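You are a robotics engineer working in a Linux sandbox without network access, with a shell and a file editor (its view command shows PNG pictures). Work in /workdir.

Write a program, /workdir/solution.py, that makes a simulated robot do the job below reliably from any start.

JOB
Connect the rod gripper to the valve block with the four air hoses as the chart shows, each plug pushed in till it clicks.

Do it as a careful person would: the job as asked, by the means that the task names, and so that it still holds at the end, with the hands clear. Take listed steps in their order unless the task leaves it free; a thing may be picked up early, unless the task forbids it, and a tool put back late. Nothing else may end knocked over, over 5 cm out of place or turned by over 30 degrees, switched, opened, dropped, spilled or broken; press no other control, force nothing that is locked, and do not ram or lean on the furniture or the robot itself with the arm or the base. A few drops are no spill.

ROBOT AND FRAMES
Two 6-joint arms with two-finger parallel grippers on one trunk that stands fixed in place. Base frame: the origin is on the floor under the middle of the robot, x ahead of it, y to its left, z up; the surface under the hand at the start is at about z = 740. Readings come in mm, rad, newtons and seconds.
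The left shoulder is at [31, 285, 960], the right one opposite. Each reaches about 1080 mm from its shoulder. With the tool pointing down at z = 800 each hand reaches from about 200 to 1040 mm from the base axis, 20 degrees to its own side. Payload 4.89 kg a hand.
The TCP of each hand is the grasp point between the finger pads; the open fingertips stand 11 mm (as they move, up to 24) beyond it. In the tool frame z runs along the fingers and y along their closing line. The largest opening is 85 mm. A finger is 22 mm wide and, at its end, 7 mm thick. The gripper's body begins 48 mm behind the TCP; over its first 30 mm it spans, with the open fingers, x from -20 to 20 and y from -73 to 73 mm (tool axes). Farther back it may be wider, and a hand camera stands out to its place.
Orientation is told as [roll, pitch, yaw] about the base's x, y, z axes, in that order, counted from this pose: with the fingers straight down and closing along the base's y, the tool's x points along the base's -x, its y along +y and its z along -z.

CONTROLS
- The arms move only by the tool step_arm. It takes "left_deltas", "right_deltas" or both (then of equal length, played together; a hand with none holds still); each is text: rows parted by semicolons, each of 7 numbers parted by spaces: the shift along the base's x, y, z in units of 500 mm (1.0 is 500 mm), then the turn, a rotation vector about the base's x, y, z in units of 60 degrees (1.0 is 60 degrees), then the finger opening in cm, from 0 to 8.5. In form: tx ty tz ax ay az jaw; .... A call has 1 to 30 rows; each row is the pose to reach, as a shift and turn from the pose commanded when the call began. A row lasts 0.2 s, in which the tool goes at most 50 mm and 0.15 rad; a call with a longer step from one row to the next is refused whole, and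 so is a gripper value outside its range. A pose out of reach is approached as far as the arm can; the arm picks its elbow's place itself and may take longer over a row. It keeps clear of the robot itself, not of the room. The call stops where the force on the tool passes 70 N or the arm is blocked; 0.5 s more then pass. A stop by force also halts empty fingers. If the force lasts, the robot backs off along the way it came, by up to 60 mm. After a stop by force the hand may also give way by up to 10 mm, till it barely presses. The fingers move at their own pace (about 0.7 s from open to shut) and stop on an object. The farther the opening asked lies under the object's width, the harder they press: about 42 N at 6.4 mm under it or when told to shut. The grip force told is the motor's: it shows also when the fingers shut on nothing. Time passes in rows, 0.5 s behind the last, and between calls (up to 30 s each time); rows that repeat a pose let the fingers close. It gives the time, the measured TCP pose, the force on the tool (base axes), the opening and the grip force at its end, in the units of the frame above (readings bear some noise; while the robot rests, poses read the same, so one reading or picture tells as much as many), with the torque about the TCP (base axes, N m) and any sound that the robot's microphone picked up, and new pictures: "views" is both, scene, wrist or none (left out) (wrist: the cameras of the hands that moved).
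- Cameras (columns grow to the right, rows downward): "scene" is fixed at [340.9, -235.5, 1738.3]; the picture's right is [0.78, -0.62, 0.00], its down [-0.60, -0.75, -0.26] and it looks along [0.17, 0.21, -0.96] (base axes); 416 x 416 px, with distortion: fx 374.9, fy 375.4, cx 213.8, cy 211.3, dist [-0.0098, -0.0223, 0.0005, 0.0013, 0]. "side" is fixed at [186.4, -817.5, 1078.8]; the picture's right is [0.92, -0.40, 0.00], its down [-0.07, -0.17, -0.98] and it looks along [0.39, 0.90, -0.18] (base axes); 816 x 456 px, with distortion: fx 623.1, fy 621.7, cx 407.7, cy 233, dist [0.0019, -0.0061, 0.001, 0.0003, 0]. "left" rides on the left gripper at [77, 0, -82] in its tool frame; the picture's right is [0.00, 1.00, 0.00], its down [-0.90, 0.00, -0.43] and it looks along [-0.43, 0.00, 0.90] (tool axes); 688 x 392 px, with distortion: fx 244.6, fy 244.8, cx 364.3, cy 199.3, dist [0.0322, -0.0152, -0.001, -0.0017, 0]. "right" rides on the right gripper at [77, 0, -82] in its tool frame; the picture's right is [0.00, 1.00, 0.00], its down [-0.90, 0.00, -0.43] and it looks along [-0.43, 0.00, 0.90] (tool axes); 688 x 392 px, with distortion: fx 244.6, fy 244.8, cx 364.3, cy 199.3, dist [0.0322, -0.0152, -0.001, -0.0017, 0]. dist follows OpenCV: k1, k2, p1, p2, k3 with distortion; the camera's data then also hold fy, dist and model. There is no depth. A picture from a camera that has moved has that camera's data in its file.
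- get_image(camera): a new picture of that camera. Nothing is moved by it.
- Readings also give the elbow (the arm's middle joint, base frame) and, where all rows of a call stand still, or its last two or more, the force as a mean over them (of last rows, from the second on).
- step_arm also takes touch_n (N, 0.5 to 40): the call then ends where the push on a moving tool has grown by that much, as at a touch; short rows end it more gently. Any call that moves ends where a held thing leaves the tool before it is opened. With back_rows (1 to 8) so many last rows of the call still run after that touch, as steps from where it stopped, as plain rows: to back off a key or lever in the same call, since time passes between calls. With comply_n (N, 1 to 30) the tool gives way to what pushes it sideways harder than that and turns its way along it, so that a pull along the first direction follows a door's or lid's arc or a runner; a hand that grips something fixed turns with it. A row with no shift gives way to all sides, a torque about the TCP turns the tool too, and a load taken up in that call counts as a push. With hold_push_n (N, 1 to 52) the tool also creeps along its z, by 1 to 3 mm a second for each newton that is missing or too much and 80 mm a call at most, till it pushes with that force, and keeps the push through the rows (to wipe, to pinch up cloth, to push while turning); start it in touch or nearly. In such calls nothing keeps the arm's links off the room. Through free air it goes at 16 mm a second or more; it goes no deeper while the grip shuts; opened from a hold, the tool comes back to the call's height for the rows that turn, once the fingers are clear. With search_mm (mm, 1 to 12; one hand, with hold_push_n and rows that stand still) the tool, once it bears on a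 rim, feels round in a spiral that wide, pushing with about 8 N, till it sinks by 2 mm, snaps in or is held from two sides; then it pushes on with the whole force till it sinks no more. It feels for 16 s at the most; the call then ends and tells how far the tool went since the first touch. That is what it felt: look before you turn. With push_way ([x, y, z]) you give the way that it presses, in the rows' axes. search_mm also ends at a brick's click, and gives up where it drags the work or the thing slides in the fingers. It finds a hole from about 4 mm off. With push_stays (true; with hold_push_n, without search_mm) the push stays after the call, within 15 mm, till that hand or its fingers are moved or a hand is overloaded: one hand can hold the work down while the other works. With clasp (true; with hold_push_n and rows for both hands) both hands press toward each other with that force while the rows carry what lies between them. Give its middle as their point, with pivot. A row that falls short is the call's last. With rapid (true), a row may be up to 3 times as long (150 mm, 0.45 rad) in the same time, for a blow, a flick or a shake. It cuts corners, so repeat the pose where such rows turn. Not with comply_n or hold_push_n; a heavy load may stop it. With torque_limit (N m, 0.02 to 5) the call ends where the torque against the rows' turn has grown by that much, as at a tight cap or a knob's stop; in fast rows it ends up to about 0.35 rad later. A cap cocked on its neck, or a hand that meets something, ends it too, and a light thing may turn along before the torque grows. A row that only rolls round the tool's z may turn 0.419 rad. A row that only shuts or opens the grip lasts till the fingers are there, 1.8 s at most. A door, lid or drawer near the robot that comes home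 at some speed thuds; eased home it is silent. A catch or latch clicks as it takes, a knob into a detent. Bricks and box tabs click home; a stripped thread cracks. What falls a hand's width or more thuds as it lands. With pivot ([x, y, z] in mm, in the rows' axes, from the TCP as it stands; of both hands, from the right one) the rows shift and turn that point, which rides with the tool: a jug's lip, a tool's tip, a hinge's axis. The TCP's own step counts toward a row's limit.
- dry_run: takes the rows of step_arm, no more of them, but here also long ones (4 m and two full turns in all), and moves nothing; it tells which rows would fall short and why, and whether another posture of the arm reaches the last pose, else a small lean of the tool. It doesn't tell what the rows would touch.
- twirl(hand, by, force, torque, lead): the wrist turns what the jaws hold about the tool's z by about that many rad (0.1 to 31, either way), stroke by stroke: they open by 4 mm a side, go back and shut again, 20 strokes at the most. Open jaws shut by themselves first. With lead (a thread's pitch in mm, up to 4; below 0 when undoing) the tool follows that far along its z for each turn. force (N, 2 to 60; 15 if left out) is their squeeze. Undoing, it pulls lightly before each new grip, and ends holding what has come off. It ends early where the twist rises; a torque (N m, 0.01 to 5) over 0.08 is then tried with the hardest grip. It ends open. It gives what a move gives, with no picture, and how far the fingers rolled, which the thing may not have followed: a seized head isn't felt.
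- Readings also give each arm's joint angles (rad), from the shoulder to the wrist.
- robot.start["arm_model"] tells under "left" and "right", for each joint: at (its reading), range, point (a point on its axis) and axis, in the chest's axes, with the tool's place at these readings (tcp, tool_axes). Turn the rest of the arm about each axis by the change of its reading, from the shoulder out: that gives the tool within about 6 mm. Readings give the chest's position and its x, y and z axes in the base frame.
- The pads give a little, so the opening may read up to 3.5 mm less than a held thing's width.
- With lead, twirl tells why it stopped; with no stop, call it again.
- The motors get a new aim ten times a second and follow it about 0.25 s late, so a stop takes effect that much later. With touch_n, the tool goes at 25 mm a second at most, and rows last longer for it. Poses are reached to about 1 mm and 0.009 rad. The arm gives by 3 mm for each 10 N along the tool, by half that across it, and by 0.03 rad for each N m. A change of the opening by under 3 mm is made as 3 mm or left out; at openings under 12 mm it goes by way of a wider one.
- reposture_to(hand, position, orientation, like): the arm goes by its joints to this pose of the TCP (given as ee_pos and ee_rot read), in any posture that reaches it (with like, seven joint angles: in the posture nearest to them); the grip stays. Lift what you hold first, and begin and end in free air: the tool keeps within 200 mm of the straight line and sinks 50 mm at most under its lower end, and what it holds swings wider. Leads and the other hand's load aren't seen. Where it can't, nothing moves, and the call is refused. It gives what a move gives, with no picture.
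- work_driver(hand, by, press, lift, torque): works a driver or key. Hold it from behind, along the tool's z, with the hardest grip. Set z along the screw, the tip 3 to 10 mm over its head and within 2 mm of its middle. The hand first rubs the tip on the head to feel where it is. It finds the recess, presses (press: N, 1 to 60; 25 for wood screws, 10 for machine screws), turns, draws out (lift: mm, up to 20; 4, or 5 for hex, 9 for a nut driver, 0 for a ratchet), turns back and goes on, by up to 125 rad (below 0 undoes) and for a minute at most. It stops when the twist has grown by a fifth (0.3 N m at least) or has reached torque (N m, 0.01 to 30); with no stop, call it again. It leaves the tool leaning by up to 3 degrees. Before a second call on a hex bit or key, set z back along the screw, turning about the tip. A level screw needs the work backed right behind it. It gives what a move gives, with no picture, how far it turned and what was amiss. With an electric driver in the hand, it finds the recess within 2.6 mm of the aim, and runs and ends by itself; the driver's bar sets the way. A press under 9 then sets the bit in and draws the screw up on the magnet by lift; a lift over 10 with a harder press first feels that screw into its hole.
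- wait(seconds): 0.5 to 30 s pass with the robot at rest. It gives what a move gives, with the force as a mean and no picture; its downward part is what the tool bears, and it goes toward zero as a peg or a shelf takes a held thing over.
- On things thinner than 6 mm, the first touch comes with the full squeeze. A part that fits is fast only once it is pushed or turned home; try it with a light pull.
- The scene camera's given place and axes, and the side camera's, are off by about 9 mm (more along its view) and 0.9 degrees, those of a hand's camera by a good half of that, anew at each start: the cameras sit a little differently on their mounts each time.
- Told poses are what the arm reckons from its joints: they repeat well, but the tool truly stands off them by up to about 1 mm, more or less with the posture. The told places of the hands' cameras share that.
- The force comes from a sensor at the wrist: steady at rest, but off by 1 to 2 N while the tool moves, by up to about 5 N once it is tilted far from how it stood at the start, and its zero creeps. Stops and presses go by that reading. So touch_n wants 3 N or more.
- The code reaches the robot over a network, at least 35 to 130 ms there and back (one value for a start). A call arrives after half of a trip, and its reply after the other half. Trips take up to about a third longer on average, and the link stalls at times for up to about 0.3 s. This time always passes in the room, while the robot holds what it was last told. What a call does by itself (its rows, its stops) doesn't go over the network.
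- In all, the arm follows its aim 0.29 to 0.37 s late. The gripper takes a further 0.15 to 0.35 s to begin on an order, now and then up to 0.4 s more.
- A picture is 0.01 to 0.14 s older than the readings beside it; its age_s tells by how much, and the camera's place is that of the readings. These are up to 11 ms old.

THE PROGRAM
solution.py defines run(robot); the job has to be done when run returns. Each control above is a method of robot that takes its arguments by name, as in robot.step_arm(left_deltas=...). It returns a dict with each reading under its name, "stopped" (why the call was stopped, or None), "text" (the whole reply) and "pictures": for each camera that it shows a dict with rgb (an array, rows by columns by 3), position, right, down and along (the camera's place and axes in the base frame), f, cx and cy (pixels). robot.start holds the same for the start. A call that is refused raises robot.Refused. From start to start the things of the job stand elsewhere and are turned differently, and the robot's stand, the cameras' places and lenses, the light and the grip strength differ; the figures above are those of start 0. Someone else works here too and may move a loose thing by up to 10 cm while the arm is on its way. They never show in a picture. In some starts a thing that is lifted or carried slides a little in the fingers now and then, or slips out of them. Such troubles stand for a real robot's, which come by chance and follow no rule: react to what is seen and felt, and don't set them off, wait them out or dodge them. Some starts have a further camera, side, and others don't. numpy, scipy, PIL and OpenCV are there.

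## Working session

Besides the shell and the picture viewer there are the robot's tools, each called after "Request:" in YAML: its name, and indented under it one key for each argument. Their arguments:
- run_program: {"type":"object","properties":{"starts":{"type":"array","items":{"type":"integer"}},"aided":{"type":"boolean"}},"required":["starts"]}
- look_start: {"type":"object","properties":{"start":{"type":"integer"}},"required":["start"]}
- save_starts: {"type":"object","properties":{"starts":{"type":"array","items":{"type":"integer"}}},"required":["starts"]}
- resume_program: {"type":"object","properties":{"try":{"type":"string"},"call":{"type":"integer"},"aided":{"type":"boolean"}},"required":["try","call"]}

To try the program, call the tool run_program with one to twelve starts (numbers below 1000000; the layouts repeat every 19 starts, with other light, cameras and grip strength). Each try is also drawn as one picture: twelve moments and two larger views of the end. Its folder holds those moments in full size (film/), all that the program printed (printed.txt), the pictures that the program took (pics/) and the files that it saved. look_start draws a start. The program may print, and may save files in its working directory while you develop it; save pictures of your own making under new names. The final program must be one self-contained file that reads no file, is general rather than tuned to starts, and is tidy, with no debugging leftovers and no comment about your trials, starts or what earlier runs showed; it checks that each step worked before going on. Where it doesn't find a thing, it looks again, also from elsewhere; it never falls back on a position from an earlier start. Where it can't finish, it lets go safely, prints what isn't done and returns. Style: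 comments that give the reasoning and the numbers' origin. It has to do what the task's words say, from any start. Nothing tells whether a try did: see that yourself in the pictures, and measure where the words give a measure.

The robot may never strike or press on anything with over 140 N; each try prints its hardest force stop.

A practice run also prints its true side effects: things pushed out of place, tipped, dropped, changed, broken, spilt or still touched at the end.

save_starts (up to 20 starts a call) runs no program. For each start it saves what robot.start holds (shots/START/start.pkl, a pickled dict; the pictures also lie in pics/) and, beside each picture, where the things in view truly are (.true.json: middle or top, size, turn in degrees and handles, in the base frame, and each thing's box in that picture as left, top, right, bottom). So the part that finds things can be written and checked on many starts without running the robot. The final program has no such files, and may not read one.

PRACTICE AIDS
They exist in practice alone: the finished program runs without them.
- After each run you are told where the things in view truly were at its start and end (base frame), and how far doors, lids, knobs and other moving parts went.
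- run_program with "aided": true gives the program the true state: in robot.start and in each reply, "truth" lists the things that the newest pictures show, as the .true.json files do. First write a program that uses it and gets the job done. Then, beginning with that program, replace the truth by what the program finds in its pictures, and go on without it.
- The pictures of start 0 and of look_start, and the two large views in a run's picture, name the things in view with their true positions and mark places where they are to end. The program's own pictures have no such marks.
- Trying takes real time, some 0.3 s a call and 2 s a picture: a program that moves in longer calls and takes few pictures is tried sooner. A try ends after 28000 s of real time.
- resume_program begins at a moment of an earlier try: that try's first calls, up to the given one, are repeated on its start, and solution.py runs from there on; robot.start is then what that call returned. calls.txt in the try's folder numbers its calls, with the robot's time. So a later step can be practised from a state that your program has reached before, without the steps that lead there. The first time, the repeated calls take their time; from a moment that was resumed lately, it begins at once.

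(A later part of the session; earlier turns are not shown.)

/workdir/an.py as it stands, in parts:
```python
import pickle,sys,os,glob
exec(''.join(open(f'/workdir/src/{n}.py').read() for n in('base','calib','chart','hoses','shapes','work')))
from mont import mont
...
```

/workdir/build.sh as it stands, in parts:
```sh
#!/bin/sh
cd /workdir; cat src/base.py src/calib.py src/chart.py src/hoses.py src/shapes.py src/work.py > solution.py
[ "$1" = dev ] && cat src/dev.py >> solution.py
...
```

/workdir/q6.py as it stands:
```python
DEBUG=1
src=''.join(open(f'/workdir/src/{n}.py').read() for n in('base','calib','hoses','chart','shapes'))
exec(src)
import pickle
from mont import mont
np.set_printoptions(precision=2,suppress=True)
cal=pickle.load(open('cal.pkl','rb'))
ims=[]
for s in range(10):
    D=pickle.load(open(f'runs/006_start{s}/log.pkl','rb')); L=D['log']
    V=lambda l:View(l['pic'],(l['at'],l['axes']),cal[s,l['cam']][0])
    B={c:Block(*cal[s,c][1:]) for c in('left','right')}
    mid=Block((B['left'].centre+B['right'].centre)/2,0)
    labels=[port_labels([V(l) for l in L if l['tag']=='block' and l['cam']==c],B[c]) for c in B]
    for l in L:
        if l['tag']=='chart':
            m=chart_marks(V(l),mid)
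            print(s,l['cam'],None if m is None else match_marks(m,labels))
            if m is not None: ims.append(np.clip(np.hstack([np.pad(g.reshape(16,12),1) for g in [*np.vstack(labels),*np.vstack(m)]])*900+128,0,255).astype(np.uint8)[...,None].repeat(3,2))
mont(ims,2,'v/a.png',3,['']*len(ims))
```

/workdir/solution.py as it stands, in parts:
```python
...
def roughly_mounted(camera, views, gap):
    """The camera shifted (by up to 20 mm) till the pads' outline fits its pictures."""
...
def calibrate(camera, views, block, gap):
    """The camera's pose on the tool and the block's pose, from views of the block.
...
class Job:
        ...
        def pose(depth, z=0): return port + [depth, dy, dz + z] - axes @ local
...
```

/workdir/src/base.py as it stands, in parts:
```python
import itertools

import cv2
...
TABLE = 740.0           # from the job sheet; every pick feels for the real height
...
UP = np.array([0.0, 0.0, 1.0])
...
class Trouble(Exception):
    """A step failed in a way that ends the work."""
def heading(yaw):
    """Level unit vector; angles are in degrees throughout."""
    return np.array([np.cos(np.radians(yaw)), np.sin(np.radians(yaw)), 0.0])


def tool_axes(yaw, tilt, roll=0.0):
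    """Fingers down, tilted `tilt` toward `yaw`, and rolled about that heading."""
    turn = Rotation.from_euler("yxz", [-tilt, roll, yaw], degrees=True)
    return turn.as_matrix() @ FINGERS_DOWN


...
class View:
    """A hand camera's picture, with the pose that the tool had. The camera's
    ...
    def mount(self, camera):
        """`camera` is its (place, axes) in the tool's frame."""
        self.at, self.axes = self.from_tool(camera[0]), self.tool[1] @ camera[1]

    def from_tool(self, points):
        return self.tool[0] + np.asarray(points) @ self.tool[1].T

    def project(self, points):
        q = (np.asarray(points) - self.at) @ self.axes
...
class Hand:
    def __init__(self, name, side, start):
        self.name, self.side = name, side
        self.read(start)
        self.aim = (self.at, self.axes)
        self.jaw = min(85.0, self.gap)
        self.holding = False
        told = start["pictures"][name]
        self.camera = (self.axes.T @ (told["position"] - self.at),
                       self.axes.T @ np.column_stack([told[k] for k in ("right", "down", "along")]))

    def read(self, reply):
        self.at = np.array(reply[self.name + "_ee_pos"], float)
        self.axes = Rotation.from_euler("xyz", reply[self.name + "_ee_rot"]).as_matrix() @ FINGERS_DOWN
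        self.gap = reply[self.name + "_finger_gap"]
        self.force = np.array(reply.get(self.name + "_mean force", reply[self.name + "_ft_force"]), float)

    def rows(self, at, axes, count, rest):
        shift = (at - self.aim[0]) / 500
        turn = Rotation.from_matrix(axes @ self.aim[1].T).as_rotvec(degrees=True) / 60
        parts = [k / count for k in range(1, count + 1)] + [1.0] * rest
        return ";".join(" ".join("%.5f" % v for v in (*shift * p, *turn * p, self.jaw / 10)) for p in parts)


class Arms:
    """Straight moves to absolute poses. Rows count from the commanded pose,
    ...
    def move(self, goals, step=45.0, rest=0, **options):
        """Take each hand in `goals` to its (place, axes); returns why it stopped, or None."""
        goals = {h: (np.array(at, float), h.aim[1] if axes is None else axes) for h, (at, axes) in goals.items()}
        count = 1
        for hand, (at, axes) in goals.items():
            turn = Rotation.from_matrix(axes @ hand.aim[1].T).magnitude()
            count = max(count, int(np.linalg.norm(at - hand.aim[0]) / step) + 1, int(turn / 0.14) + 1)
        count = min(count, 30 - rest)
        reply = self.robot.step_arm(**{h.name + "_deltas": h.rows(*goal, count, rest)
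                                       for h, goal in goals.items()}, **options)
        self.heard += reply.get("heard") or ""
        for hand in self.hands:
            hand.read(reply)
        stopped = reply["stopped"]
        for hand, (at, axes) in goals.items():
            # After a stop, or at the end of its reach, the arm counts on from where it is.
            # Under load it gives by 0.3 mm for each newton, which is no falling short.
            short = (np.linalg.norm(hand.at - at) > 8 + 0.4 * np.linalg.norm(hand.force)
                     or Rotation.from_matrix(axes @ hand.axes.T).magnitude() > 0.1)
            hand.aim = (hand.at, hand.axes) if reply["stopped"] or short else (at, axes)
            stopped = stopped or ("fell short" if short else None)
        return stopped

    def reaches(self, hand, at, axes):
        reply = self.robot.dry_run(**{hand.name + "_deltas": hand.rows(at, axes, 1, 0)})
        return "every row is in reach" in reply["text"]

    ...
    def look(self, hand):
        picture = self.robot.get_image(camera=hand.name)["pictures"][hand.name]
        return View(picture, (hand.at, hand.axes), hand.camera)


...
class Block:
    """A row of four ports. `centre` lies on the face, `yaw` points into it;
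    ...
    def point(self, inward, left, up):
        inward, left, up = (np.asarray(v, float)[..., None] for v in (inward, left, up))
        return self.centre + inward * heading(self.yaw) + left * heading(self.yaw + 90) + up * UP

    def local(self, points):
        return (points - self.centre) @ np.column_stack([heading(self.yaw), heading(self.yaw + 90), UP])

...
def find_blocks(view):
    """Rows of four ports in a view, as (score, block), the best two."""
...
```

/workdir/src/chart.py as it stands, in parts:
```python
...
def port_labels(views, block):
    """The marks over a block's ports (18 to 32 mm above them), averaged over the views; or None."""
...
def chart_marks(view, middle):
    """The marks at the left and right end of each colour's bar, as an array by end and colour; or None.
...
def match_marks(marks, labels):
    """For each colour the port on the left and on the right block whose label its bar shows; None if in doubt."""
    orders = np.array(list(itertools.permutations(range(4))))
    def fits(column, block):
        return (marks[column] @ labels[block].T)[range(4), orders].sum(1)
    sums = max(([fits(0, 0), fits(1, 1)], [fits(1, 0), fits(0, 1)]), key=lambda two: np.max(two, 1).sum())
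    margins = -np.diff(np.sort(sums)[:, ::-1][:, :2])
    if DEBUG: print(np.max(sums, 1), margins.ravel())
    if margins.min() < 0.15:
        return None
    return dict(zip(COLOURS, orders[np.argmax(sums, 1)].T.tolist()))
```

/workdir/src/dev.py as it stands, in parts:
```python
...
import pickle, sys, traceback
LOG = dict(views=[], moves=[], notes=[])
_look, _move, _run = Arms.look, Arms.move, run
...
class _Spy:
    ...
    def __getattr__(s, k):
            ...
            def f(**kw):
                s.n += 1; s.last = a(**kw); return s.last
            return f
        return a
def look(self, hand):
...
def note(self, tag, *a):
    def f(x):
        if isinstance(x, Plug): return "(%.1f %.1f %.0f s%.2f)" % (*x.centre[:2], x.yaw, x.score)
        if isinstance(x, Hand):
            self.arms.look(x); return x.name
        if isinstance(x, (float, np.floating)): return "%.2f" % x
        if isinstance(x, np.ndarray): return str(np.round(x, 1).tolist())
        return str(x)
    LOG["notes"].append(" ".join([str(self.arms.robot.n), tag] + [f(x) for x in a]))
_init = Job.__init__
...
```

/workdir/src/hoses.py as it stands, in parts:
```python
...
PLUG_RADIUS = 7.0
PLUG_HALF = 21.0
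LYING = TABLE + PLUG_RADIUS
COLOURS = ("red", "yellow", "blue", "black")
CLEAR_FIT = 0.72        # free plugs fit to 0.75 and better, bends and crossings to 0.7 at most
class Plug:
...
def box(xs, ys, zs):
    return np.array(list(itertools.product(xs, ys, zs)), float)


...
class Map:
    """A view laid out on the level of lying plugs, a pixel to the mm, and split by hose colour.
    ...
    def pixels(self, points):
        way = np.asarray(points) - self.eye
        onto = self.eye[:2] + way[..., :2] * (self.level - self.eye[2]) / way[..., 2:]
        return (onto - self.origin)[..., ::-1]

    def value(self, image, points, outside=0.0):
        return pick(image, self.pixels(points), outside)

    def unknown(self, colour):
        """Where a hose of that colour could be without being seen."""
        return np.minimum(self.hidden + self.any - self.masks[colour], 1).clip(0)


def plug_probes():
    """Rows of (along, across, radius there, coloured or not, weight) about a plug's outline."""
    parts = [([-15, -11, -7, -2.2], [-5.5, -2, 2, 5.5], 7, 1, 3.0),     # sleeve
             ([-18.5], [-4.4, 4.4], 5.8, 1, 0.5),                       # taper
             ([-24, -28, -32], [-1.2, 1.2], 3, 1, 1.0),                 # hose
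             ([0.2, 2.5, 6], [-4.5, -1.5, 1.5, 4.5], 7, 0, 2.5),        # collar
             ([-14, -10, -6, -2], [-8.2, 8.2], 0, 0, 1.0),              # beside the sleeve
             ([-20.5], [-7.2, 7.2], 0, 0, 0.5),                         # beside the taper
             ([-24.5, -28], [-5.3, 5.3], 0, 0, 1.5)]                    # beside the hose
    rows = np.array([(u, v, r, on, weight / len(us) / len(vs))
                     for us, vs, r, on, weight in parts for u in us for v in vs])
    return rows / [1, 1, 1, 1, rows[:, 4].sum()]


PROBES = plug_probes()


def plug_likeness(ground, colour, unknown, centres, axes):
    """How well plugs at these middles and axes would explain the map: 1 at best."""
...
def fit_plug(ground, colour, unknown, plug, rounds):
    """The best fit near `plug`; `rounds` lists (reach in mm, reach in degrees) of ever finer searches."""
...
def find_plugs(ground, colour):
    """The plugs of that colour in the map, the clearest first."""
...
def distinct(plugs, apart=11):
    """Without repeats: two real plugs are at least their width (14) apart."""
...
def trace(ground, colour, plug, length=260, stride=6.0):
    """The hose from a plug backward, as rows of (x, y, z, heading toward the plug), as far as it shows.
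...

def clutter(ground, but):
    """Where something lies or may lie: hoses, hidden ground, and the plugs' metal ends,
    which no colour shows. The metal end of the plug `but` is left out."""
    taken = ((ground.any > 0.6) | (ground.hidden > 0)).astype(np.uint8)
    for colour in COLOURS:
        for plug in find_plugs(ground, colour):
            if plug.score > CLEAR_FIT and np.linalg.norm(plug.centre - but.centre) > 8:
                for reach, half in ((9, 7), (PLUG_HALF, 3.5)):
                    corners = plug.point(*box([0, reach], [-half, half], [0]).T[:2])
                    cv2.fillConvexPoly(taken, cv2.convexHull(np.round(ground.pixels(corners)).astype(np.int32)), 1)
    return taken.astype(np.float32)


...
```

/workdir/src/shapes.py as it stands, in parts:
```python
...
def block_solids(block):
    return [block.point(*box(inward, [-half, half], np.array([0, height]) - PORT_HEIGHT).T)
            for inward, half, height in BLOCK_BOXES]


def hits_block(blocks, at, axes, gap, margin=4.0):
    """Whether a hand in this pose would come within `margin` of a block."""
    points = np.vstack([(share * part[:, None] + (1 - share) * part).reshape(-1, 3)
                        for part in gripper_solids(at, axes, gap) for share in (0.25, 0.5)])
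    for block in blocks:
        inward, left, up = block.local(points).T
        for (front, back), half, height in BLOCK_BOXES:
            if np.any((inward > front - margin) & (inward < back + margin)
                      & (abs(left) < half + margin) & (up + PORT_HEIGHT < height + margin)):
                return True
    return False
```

View /workdir/v/a.png

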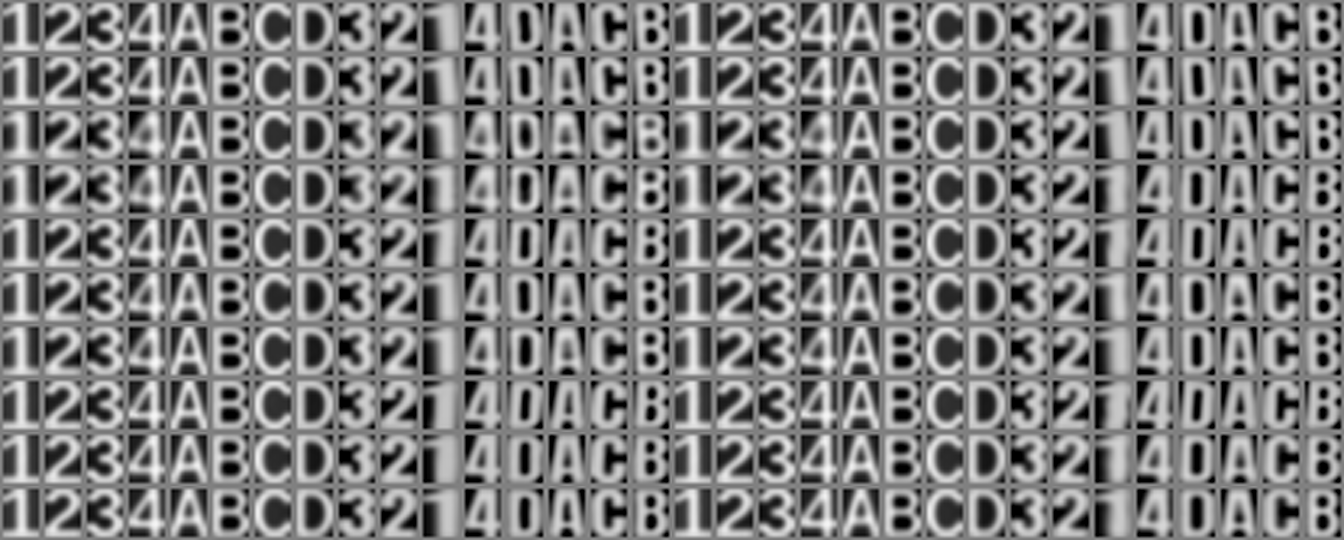

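```bash
cd /workdir && cp -r src src_v1 && python3 - <<'E'
s=open('src/chart.py').read()
s=s.replace("    if DEBUG: print(np.max(sums, 1), margins.ravel())\n","    # A clear reading leads the next best order by 0.3 and more.\n")
open('src/chart.py','w').write(s)

s=open('build.sh').read()
s=s.replace("src/chart.py src/hoses.py","src/hoses.py src/chart.py"); open('build.sh','w').write(s)
s=open('an.py').read()
s=s.replace("'chart','hoses'","'hoses','chart'"); open('an.py','w').write(s)

s=open('src/base.py').read()
s=s.replace("import itertools\n","import functools\nimport itertools\n")
s=s.replace("""        self.holding = False
        told""","""        self.holding = False
        self.tip = None         # of the held plug, in the tool's frame
        told""")
s=s.replace("""        self.gap = reply[self.name + "_finger_gap"]
""","""        self.gap = reply[self.name + "_finger_gap"]
        self.torque = np.array(reply[self.name + "_torque"], float)
""")
s=s.replace("""        self.heard += reply.get("heard") or ""
        for hand in self.hands:
            hand.read(reply)
        stopped = reply["stopped"]
""","""        self.heard += reply.get("heard") or ""
        for hand in self.hands:
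            hand.read(reply)
            hand.holding = hand.holding and hand.gap > 3
        stopped = reply["stopped"]
""")
s=s.replace("""            stopped = stopped or ("fell short" if short else None)
        return stopped
""","""            stopped = stopped or ("fell short" if short else None)
        if "left the tool" in (stopped or ""):
            # The way is still free; who needs the thing finds the hand empty.
            return self.move(goals, step, rest, **options)
        return stopped
""")
s=s.replace("""        picture = self.robot.get_image(camera=hand.name)["pictures"][hand.name]
        return View(picture, (hand.at, hand.axes), hand.camera)""","""        reply = self.robot.get_image(camera=hand.name)
        self.heard += reply.get("heard") or ""
        return View(reply["pictures"][hand.name], (hand.at, hand.axes), hand.camera)""")
open('src/base.py','w').write(s)

s=open('src/hoses.py').read()
s=s.replace("""        return np.minimum(self.hidden + self.any - self.masks[colour], 1).clip(0)
""","""        return np.minimum(self.hidden + self.any - self.masks[colour], 1).clip(0)

    @functools.cached_property
    def plugs(self):
        return {colour: find_plugs(self, colour) for colour in COLOURS}

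    @functools.cached_property
    def taken(self):
        \"\"\"Where something lies or may lie: hoses, hidden ground, and the plugs' metal ends, which no colour shows.\"\"\"
        taken = ((self.any > 0.6) | (self.hidden > 0)).astype(np.uint8)
        for plug in itertools.chain(*self.plugs.values()):
            if plug.score > CLEAR_FIT:
                for reach, half in ((9, 6.5), (PLUG_HALF, 3)):
                    corners = plug.point(*box([0, reach], [-half, half], [0]).T[:2])
                    cv2.fillConvexPoly(taken, cv2.convexHull(np.round(self.pixels(corners)).astype(np.int32)), 1)
        return taken

    @functools.cached_property
    def free(self):
        return clearance(self.taken)
""")
s=s[:s.index("def clutter(")]+'''def clearance(taken):
    """Each pixel's distance from the edge of what is taken; specks under 3 mm don't count."""
    solid = cv2.morphologyEx(taken, cv2.MORPH_OPEN, np.ones((3, 3)))
    return cv2.distanceTransform(1 - solid, cv2.DIST_L2, 5) - 0.5


def finger_slots(ground, spot, radius):
    """Where the fingers (22 by 7) best come down beside a round thing at `spot`:
    (the play that leaves them, how far the hand is left of the spot, the opening)."""
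    # Under 6 mm from the thing, so that no second hose fits in between.
    inner = np.arange(radius + 1.5, radius + 5.6, 0.5)
    along = np.linspace(-8.5, 8.5, 9)[:, None]
    plays = [ground.value(ground.free, spot.point(along, side * (inner + 3.5))).min(0) - 3.5 for side in (1, -1)]
    left, right = (inner[np.minimum(play, 3).argmax()] for play in plays)
    return min(play.max() for play in plays), (left - right) / 2, left + right
'''
open('src/hoses.py','w').write(s)

s=open('src/shapes.py').read()
s=s[:s.index("def hits_block")]+'''def touches(boxes, at, axes, gap, margin=3.0):
    """Whether a hand in this pose would come within `margin` of a box (corner points, nearly square to the base)."""
    points = np.vstack([(share * part[:, None] + (1 - share) * part).reshape(-1, 3)
                        for part in gripper_solids(at, axes, gap) for share in (0.15, 0.3, 0.5)])
    return any(((points > corners.min(0) - margin) & (points < corners.max(0) + margin)).all(1).any()
               for corners in boxes)
'''
open('src/shapes.py','w').write(s)
E
cat > src/work.py <<'E'


# --------------------------------------------------------------------- the job
GRIP_TILT = 7.0         # keeps the hand's body off the valves, with both ends of the pads on the plug
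GRIP_BACK = 11.5        # pads' middle behind the plug's: 8 mm are left to the block when it is home
TIP_DROP = 25.2         # the fingertips' lowest edge under the TCP at that tilt
HIGH = TABLE + 190      # TCP height that clears the blocks' tops (152) with the fingertips
CARRY = TABLE + 92      # TCP height that takes the fingertips over seated plugs (52)
SEATED = 12.5           # the tip's depth in a port when it is home
STIFFNESS = 2.9         # N for each mm that the arm is held back


def grip_pose(spot, tilt=GRIP_TILT):
    """The hand's pose with the fingertips on the table and `spot` (a place and heading) between the pads."""
    axes = tool_axes(spot.yaw, tilt)
    return np.array([*(spot.centre - (TIP_DROP - PLUG_RADIUS) * axes[:, 2])[:2], TABLE + TIP_DROP]), axes


def sleeve_of(plug, left=0.0):
    return Plug(plug.point(-GRIP_BACK, left), plug.yaw)


class Job:
    def __init__(self, robot):
        self.arms = Arms(robot)
        self.blocks = {}        # hand: the block on its side
        self.labels = []        # the marks over each block's ports
        self.middle = None      # a Block midway between the two
        self.ports = {}         # colour: {hand: port index}
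        self.seated = set()     # (colour, hand)
        self.missed = []        # places where the fingers came down in vain

    # ------------------------------------------------------------- getting about
    def go(self, hand, at, axes=None, **options):
        return self.arms.move({hand: (at, axes)}, **options)

    def rise(self, hand, height):
        if hand.aim[0][2] < height - 5:
            self.go(hand, [*hand.aim[0][:2], height], step=12 if hand.holding else 45)

    def draw_back(self, hand):
        """Take a held plug to where it passes in front of the blocks and the seated plugs."""
        excess = self.middle.local(hand.aim[0])[0] + 70
        if excess > 10:
            self.go(hand, hand.aim[0] - excess * heading(self.middle.yaw), step=15)

    def give_way(self, hand, at, axes, spare=0):
        """Take `hand` to its own side, so that the other hand can take this pose. A nearly shut
        hand is 110 wide; its camera stands out by 105 and is 70 wide. 20 more keep them apart."""
        gap = max(55, hand.side * (axes @ [105, 0, -100])[1] + 35) + (75 if hand.holding else 170)
        upright = tool_axes(self.middle.yaw, GRIP_TILT)
        if hand.side * (hand.aim[0][1] - at[1]) > gap + 105 * abs(hand.aim[1][1, 0]):
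            return
        self.rise(hand, CARRY if hand.holding else HIGH)
        if hand.holding:
            self.draw_back(hand)
        place = hand.aim[0].copy()
        place[0] = min(place[0], self.middle.centre[0] - 60)
        place[1] = hand.side * max(hand.side * place[1], hand.side * at[1] + gap + 5 + spare)
        self.go(hand, place, upright, step=18 if hand.holding else 45)

    def travel(self, hand, at, axes, spare=0):
        """Take an empty hand to a pose in free air, over everything on the way."""
        self.give_way(self.arms.other(hand), at, axes, spare)
        if np.linalg.norm((at - hand.aim[0])[:2]) > 70:
            self.rise(hand, HIGH)
            if at[2] < HIGH - 50:
                self.go(hand, [*at[:2], HIGH], axes)
        return self.go(hand, at, axes, rest=2)

    def obstacles(self):
        """The blocks and the plugs seated in them."""
        boxes = [solid for block in self.blocks.values() for solid in block_solids(block)]
        for colour, hand in self.seated:
            block = self.blocks[hand]
            boxes.append(self.port(colour, hand) - block.centre + block.point(*box([-31, 0], [-7, 7], [-7, 7]).T))
        return boxes

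    def port(self, colour, hand):
        return self.blocks[hand].port(self.ports[colour][hand])

    def can_take(self, hand, at, axes, gap):
        return not touches(self.obstacles(), at, axes, gap) and self.arms.reaches(hand, at, axes)

    # ------------------------------------------------------------------ looking
    def find_the_blocks(self):
        arms = self.arms
        first = {hand: View(arms.robot.start["pictures"][hand.name], (hand.at, hand.axes), hand.camera)
                 for hand in arms.hands}
        # Places about the middle of the arms' reach from which the whole table shows.
        for x, shift in ((400, 0), (430, 110), (430, -110), (330, 50), (520, -50)):
            arms.move({hand: ([x, shift + hand.side * 200, 1010], tool_axes(0, 30)) for hand in arms.hands}, rest=2)
            views = {hand: arms.look(hand) for hand in arms.hands}
            found = []
            for hand, view in views.items():
                hand.camera = roughly_mounted(hand.camera, [first[hand], view], hand.gap)
                view.mount(hand.camera)
                found += find_blocks(view)
            found = [block for score, block in sorted(found, key=lambda entry: -entry[0]) if score > 0.09]
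            found = found[:1] + [b for b in found if np.linalg.norm(b.centre - found[0].centre) > 150][:1]
            if len(found) == 2 and self.measure(sorted(found, key=lambda b: -b.centre[1]), views):
                return
        raise Trouble("the two blocks were not found")

    def measure(self, blocks, survey):
        """Each hand measures the block on its side, and its own camera with it."""
        arms = self.arms
        views = {hand: [survey[hand]] for hand in arms.hands}
        for inward, out, up, yaw, tilt in ((-110, 20, 120, 0, 35), (-60, 50, 70, -15, 35),
                                           (-75, 10, 60, 0, 20), (-130, 10, 75, 0, 30)):
            arms.move({hand: (block.point(inward, hand.side * out, up), tool_axes(block.yaw + hand.side * yaw, tilt))
                       for hand, block in zip(arms.hands, blocks)}, rest=2)
            for hand in arms.hands:
                views[hand].append(arms.look(hand))
        fits = [calibrate(hand.camera, views[hand], block, hand.gap) for hand, block in zip(arms.hands, blocks)]
        if None in fits:
            return False
        for hand, (camera, block) in zip(arms.hands, fits):
            hand.camera, self.blocks[hand] = camera, block
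        left, right = self.blocks.values()
        self.middle = Block((left.centre + right.centre) / 2, (left.yaw + right.yaw) / 2)
        self.labels = [port_labels(views[hand][1:], self.blocks[hand]) for hand in arms.hands]
        return all(labels is not None for labels in self.labels)

    def read_chart(self):
        """Look at the chart from below the fingers, till two views read alike."""
        arms = self.arms
        readings = []
        for inward, left, up, tilt in ((-10, 0, 345, 44), (-40, 80, 330, 50), (-40, -80, 330, 50), (10, 0, 310, 55)):
            arms.move({hand: (self.middle.point(inward, left + hand.side * 125, up), tool_axes(self.middle.yaw, tilt))
                       for hand in arms.hands}, rest=2)
            for hand in arms.hands:
                marks = chart_marks(arms.look(hand), self.middle)
                reading = None if marks is None else match_marks(marks, self.labels)
                if reading and reading in readings:
                    self.ports = {colour: dict(zip(arms.hands, ports)) for colour, ports in reading.items()}
                    return
                readings.append(reading)
        raise Trouble("the chart could not be read")

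    def ground(self, hand, centre, half):
        """A map from a new picture, with everything of known shape marked as hiding the table."""
        other = self.arms.other(hand)
        solids = gripper_solids(hand.at, hand.axes, hand.gap)[:4] + gripper_solids(other.at, other.axes, other.gap)
        solids += [h.from_tool(box([-35, 20], [-9, 9], [8, 35])) for h in self.arms.hands if h.holding]
        return Map(self.arms.look(hand), solids + self.obstacles(), centre, half)

    def overview(self, inward=-80, left=0, spread=160):
        """The loose plugs by colour as both hands see them from high up, each with its hose and its fingers' play."""
        arms = self.arms
        for hand in arms.hands:
            self.rise(hand, HIGH)
            hand.jaw = 85
        arms.move({hand: (self.middle.point(inward, left + hand.side * spread, 195), tool_axes(self.middle.yaw, -20))
                   for hand in arms.hands}, rest=2)
        found = {colour: [] for colour in self.ports if self.loose(colour)}
        for hand in arms.hands:
            ground = self.ground(hand, hand.at, 420)
            for colour in found:
                for plug in ground.plugs[colour]:
                    # The table in front of the chart, which is as colourful as the hoses.
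                    if -360 < self.middle.local(plug.centre)[0] < 110:
                        plug.hose = trace(ground, colour, plug)
                        plug.play = finger_slots(ground, sleeve_of(plug), PLUG_RADIUS)[0]
                        # Of two sightings the one from more nearly above is the truer.
                        plug.score -= 2e-4 * np.linalg.norm((plug.centre - ground.eye)[:2])
                        found[colour].append(plug)
        return {colour: distinct(plugs)[:self.loose(colour)] for colour, plugs in found.items()}

    def all_clear(self, colour, plugs):
        return len(plugs) == self.loose(colour) and plugs[-1].score > CLEAR_FIT - 0.04

    def search(self, colour, seen):
        """The loose plugs of a hose, looked for from further places till they show clearly."""
        for place in ((-10, 0, 300), (-170, 0, 130), (-60, -130, 130), (-60, 130, 130)):
            if self.all_clear(colour, seen):
                break
            seen = distinct(seen + self.overview(*place)[colour])[:self.loose(colour)]
        return seen

    def look_down(self, hand, colour, guess):
        """The map from right above a plug, where heights can't mislead, and the plug in it (or None)."""
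        axes = tool_axes(np.clip(guess.yaw, -50, 50), -12)
        for looking in (hand, self.arms.other(hand)):
            at = guess.point(-35) + 250 * UP - axes @ looking.camera[0]
            if not looking.holding and self.arms.reaches(looking, at, axes):
                break
        else:
            looking, axes = hand, tool_axes(np.clip(guess.yaw, -50, 50), 0)
            at = guess.point(-60) + 230 * UP - axes @ hand.camera[0]
        looking.jaw = 24
        self.travel(looking, at, axes, spare=30)
        ground = self.ground(looking, guess.point(-35), 230)
        # Nearness to the expected place tells the plug from its twin.
        def merit(plug):
            return plug.score - 0.004 * min(np.linalg.norm(plug.centre - guess.centre), 60)
        plug = max(ground.plugs[colour], key=merit, default=None)
        if plug is None or plug.score < (0.5 if np.linalg.norm(plug.centre - guess.centre) < 8 else CLEAR_FIT):
            return ground, None
        return ground, plug

    # ----------------------------------------------------------------- handling
    def pinch(self, hand, at, axes, width):
        """Feel for the table and shut the fingers just over it.
        Returns the table's height if they then hold something that wide, else None."""
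        self.go(hand, at + 13 * UP, axes, rest=1)
        self.go(hand, at - 4 * UP, axes, step=1.5, touch_n=4)
        felt = hand.at[2]
        # A fingertip on another hose stops 6 mm early.
        if felt < at[2] + 2.5:
            opening, hand.jaw = hand.jaw, 0
            self.go(hand, [*at[:2], felt + 0.7], axes, rest=3)
            if width - 2.5 < hand.gap < width + 1.5:
                hand.holding = True
                return felt - TIP_DROP
            hand.jaw = opening
            self.go(hand, hand.aim[0], rest=3)
        self.note("missed", felt - at[2], hand.gap)
        self.missed.append(at)
        self.rise(hand, CARRY)
        return None

    def was_missed(self, at):
        return any(np.linalg.norm(at - place) < 5 for place in self.missed[-6:])

    def grasp(self, hand, colour, plug, eye, left, opening):
        """Take a plug that was seen from `eye`, after a last look from close by."""
        hand.jaw = opening
        at, axes = grip_pose(sleeve_of(plug, left))
        self.travel(hand, at + 38 * UP, axes)
        ground = self.ground(hand, plug.centre, 70)
        near = fit_plug(ground, colour, ground.unknown(colour), plug, [(9, 12), (3, 4), (0.8, 2)])
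        # A plug that lies raised seems to be farther off in this flatter view.
        def slant(place):
            return (plug.centre - place)[:2] / (place[2] - LYING)
        parallax, offset = slant(ground.eye) - slant(eye), (near.centre - plug.centre)[:2]
        raised = offset @ parallax / (parallax @ parallax)
        self.note("hover", colour, plug, near, raised, np.linalg.norm(offset - raised * parallax))
        if near.score < 0.6 or raised < -4 or np.linalg.norm(offset - raised * parallax) > 3:
            return False
        raised = raised if raised > 2.5 else 0.0
        near.centre[:2] -= raised * slant(ground.eye)
        table = self.pinch(hand, *grip_pose(sleeve_of(near, left)), 2 * PLUG_RADIUS)
        if table is not None:
            tip = [*near.point(PLUG_HALF)[:2], table + PLUG_RADIUS + raised]
            hand.tip = (tip - hand.at) @ hand.axes * [1, 0, 1]
            self.note("held", colour, hand, table, hand.gap)
            self.rise(hand, CARRY)
        return hand.holding

    def best_shift(self, ground, taken, plug, effort):
        """The shift that takes a plug to open table in front of the blocks, at the least `effort`."""
        shifts = box(np.arange(-120, 21, 5), np.arange(-110, 111, 5), [0])
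        room = ground.value(clearance(taken), plug.point(np.arange(-25, 16, 5))[:, None] + shifts).min(0)
        inward = self.middle.local(plug.centre + shifts)[:, 0]
        astray = np.maximum(inward + 75, 0) + np.maximum(-270 - inward, 0)
        return shifts[(8 * np.maximum(30 - room, 0) + 3 * astray + effort(shifts)).argmin()]

    def pull_free(self, hand, colour, ground, plug):
        """Take the hose behind a plug that can't be grasped, and lay it where there is room.
        Returns where the plug is then to be expected."""
        hose = trace(ground, colour, plug)
        choices = []
        for k in range(2, len(hose)):
            # A hose can be pinched from either direction.
            spot = Plug([*hose[k, :2], TABLE + 3], (hose[k - 2:k + 3, 3].mean() + 90) % 180 - 90)
            play, left, opening = finger_slots(ground, spot, 3)
            at, axes = grip_pose(Plug(spot.point(0, left), spot.yaw))
            if not touches(self.obstacles(), at, axes, opening):
                choices.append((k + 12 * max(2 - play, 0) + 50 * self.was_missed(at), k, at, axes, opening))
        free_hands = [h for h in (hand, self.arms.other(hand)) if not h.holding]
        for (_, k, at, axes, opening), puller in itertools.product(sorted(choices, key=lambda c: c[0])[:4], free_hands):
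            if self.arms.reaches(puller, at, axes):
                break
        else:
            return None
        # The hose itself goes along, so it isn't in its own way.
        rest = ground.taken.copy()
        line = np.round(ground.pixels(np.vstack([plug.point([PLUG_HALF, -12]), hose[:k + 8, :3]]))).astype(np.int32)
        cv2.polylines(rest, [line[:2]], False, 0, 17)
        cv2.polylines(rest, [line[1:]], False, 0, 10)
        homeward = np.array([31, hand.side * 285, LYING]) - plug.centre      # to the shoulder
        nearer = -40 if self.arms.reaches(hand, *grip_pose(sleeve_of(plug))) else 90
        def effort(shifts):
            # A plug follows a pull along its hose from any distance, but sideways only on a short end;
            # and a hose that is bent by less than 50 mm springs back.
            along, across = shifts @ heading(hose[k, 3]), shifts @ heading(hose[k, 3] + 90)
            return (0.5 * abs(along) + 2 * np.maximum(along, 0) + abs(across) * (0.2 + k / 12)
                    + 4 * np.maximum(55 - np.linalg.norm(shifts, axis=1), 0)
                    + 3 * np.maximum(nearer - shifts @ homeward / np.linalg.norm(homeward), 0))
        shift = self.best_shift(ground, rest, plug, effort)
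        self.note("pull", colour, puller.name, plug, k, opening, shift)
        puller.jaw = opening
        self.give_way(self.arms.other(puller), at + shift, axes)
        self.travel(puller, at + 30 * UP, axes)
        if self.pinch(puller, at, axes, 6) is None:
            return plug
        for place in (at + 18 * UP, at + shift + 18 * UP, at + shift + 3 * UP):
            if self.go(puller, place, step=5, touch_n=8):
                break
        self.let_go(puller)
        return Plug(plug.centre + (puller.at - at) * [1, 1, 0], plug.yaw)

    def let_go(self, hand, back=0):
        hand.jaw, hand.holding = hand.gap + 11, False
        self.go(hand, hand.at, rest=3)
        self.go(hand, hand.at + 45 * UP - back * heading(self.middle.yaw), step=15)

    def fetch(self, hand, colour, guess):
        """Try to get the plug expected at `guess` into the hand."""
        for _ in range(5):
            ground, plug = self.look_down(hand, colour, guess)
            if plug is None:
                return False
            play, left, opening = finger_slots(ground, sleeve_of(plug), PLUG_RADIUS)
            at, axes = grip_pose(sleeve_of(plug, left))
            self.note("plug", colour, hand.name, plug, play, left, opening)
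            if play > 0.4 and not self.was_missed(at) and self.can_take(hand, at, axes, opening):
                if self.grasp(hand, colour, plug, ground.eye, left, opening):
                    return True
                guess = plug
            else:
                guess = self.pull_free(hand, colour, ground, plug)
                if guess is None:
                    return False
        return False

    def lay_down(self, hand, colour):
        """Put the held plug down on open table."""
        self.rise(hand, CARRY)
        self.draw_back(hand)
        at, axes = hand.aim[0], tool_axes(self.middle.yaw, GRIP_TILT)
        self.go(hand, at + 20 * UP, tool_axes(self.middle.yaw, -15), step=15, rest=2)
        ground = self.ground(hand, at, 200)
        # The held hose fills much of this view, and goes along.
        others = ground.taken * (cv2.dilate(ground.masks[colour], np.ones((5, 5))) < 0.5)
        plug = Plug([*(at + GRIP_BACK * heading(self.middle.yaw))[:2], LYING], self.middle.yaw)
        at = at + self.best_shift(ground, others.astype(np.uint8), plug,
                                  lambda shifts: 0.6 * np.linalg.norm(shifts, axis=1) + abs(shifts[:, 1]) * 0.4)
        self.give_way(self.arms.other(hand), at, axes)
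        self.go(hand, at, axes, step=15)
        self.go(hand, [*at[:2], TABLE + TIP_DROP + 20], step=12)
        self.go(hand, [*at[:2], TABLE + TIP_DROP + 1], step=2, touch_n=4)
        self.let_go(hand)

    # --------------------------------------------------------------- plugging in
    def port_pose(self, hand, colour, offset, lean=0.0):
        """The hand's pose with the held plug's tip at `offset` (inward, left, up) from its port."""
        block = self.blocks[hand]
        axes = tool_axes(block.yaw, GRIP_TILT + lean)
        return self.port(colour, hand) - block.centre + block.point(*offset) - axes @ hand.tip, axes

    def depth(self, hand, colour):
        return (hand.from_tool(hand.tip) - self.port(colour, hand)) @ heading(self.blocks[hand].yaw)

    def insert(self, hand, colour):
        """Put the held plug into its port; whether it clicked."""
        def aim(depth, aside, lean=0.0, **options):
            self.go(hand, *self.port_pose(hand, colour, (depth, *aside), lean), **options)
            return hand.gap > 10
        aim(-20, (0, 8), step=15)
        # The port's funnel takes a tip that is 3 mm off. A push bends the hand down, so aim 1 high.
        for up in (1, 4.5, -2.5, 8):
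            aside = np.array([0.0, up])
            if not aim(-5, aside, step=8, rest=2):
                return False
            self.note("before", colour, hand)
            zero = hand.force
            # Held back at the rim, this push ends at 20 N, which doesn't shift the plug in the pads.
            aim(7, aside, step=2, rest=2)
            self.note("entered", self.depth(hand, colour), hand.force - zero, hand.torque * 100)
            if self.depth(hand, colour) > 2.5:
                break
        else:
            aim(-20, aside, step=5)
            return False
        self.arms.heard = ""
        # The catch takes about 20 N, and the plug slides in the pads from 30 N on. A plug that is
        # cocked in the pads jams; leaning the hand about the tip straightens it.
        for lean in (0, 0, 7, 14, -4):
            felt = self.blocks[hand].local(self.blocks[hand].centre + hand.force - zero)
            aside += np.clip(felt[1:] / STIFFNESS, -2.5, 2.5)
            depth = self.depth(hand, colour)
            if lean:
                aim(depth + 3, aside, lean, step=2)
            held = aim(depth + 34 / STIFFNESS, aside + [0, 0.8], lean, step=2, rest=2)
            self.note("pushed", lean, aside, self.depth(hand, colour), hand.force - zero, hand.torque * 100, self.arms.heard)
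            if "snap" in self.arms.heard:
                self.seated.add((colour, hand))
                self.go(hand, hand.at, step=3)
                self.let_go(hand, back=10)
                return True
            if not held:
                break
        aim(-20, aside, lean, step=4)
        return False

    def connect(self, colour, plugs):
        """One go at a hose: take its loose ends in hand, and put them into their ports."""
        arms = self.arms
        hands = [hand for hand in arms.hands if (colour, hand) not in self.seated]
        if len(plugs) == 2:
            # Followed from its left end, a hose that lies in a U turns left, crossed or not.
            def leftness(plug):
                return plug.hose[-1, 3] - plug.hose[0, 3]
            twist = leftness(plugs[0]) - leftness(plugs[1])
            if (twist if abs(twist) > 40 else plugs[0].centre[1] - plugs[1].centre[1]) < 0:
                plugs = plugs[::-1]
        else:
            hands = [max(hands, key=lambda h: h.side * self.middle.local(plugs[0].centre)[1])]
        ends = dict(zip(hands, plugs))
        # The farther hand goes first, since it then gives way toward its own side.
        hands.sort(key=lambda h: h.side * self.middle.local(ends[h].centre)[1])
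        # The second round picks up what has slipped out meanwhile.
        for hand in hands * 2:
            if not hand.holding and not self.fetch(hand, colour, ends[hand]):
                if hand is hands[-1] or arms.other(hand).holding:
                    break
        for hand in arms.hands:
            if not hand.holding:
                continue
            other = arms.other(hand)
            self.draw_back(hand)
            at, axes = self.port_pose(hand, colour, (-40, 0, 28))
            goals = {hand: (at, axes)}
            if other.holding:
                self.draw_back(other)
                beside = self.port_pose(other, colour, (-40, 0, 28))[0]
                beside[1] = at[1] + other.side * max(other.side * (beside[1] - at[1]), 135)
                goals[other] = (beside, axes)
            else:
                self.give_way(other, at, axes)
            arms.move(goals, step=18)
            if not self.insert(hand, colour) and hand.holding:
                self.lay_down(hand, colour)

    def loose(self, colour):
        return sum((colour, hand) not in self.seated for hand in self.arms.hands)

    def work(self):
        self.find_the_blocks()
        self.read_chart()
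        goes = dict.fromkeys(COLOURS, 0)
        for _ in range(16):
            found = self.overview()
            if not found:
                return
            # Hoses in front of the ports go first, before seated ones hang over them;
            # hemmed-in ones wait till their neighbours are gone.
            def turn(colour):
                plugs = found[colour]
                if not self.all_clear(colour, plugs):
                    return 700 + 150 * goes[colour]
                aside = abs(np.mean([self.middle.local(plug.centre)[1] for plug in plugs]))
                hemmed = any(plug.play < 0.5 for plug in plugs)
                return aside + 100 * hemmed + 150 * goes[colour] - 300 * (len(plugs) == 1)
            colour = min(found, key=turn)
            goes[colour] += 1
            plugs = self.search(colour, found[colour])
            self.note("hose", colour, *plugs, {c: round(turn(c)) for c in found})
            if plugs:
                self.connect(colour, plugs)

    def note(self, *args):
        pass


def run(robot):
    job = Job(robot)
    try:
        job.work()
    except Trouble as trouble:
        print("Stopped:", trouble)
    print("seated", len(job.seated))
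E
python3 - <<'E'
s=open('/workdir/src/base.py').read()
s=s.replace("""    def rows(self, at""","""    def from_tool(self, points):
        return self.at + np.asarray(points) @ self.axes.T

    def rows(self, at""")
open('/workdir/src/base.py','w').write(s)
s=open('/workdir/src/dev.py').read()
s=s.replace("s.n += 1; s.last","s.n += 1\n                if s.last and s.last.get('time', 0) > DEV_TIME: raise Trouble('dev cap')\n                s.last")
s=s.replace("LOG = dict(","DEV_TIME = 700\nLOG = dict(")
s=s.replace("""            self.arms.look(x); return x.name
""","""            self.arms.look(x); LOG["views"][-1]["tip"] = x.tip; LOG["views"][-1]["tag"] = tag
            T = [t for t in self.arms.robot.last.get("truth") or [] if "plug" in t["name"]]
            if not T: return x.name
            tip = x.from_tool(x.tip); fw = -x.axes[:, 0] * [1, 1, 0]; fw /= np.linalg.norm(fw)
            t = min(T, key=lambda t: np.linalg.norm(tip - 21 * fw - t["centre"])); p = np.radians(t["tilt"] - 90)
            d = t["centre"] + 21 * (np.cos(p) * fw + np.sin(p) * UP) - tip
            return "%s tiperr[%.1f %.1f] pitch %d" % (x.name, d @ fw, d[2], t["tilt"] - 90)
""")
s=s.replace("""LOG["notes"].append(" ".join([str(self.arms.robot.n), tag]""","""LOG["notes"].append(" ".join([str(self.arms.robot.n), "t%.0f" % LOG["moves"][-1]["t"], tag]""")
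open('/workdir/src/dev.py','w').write(s)
E
./build.sh dev; python3 -m pyflakes solution.py
```

```text
python3.13: No module named pyflakes
```

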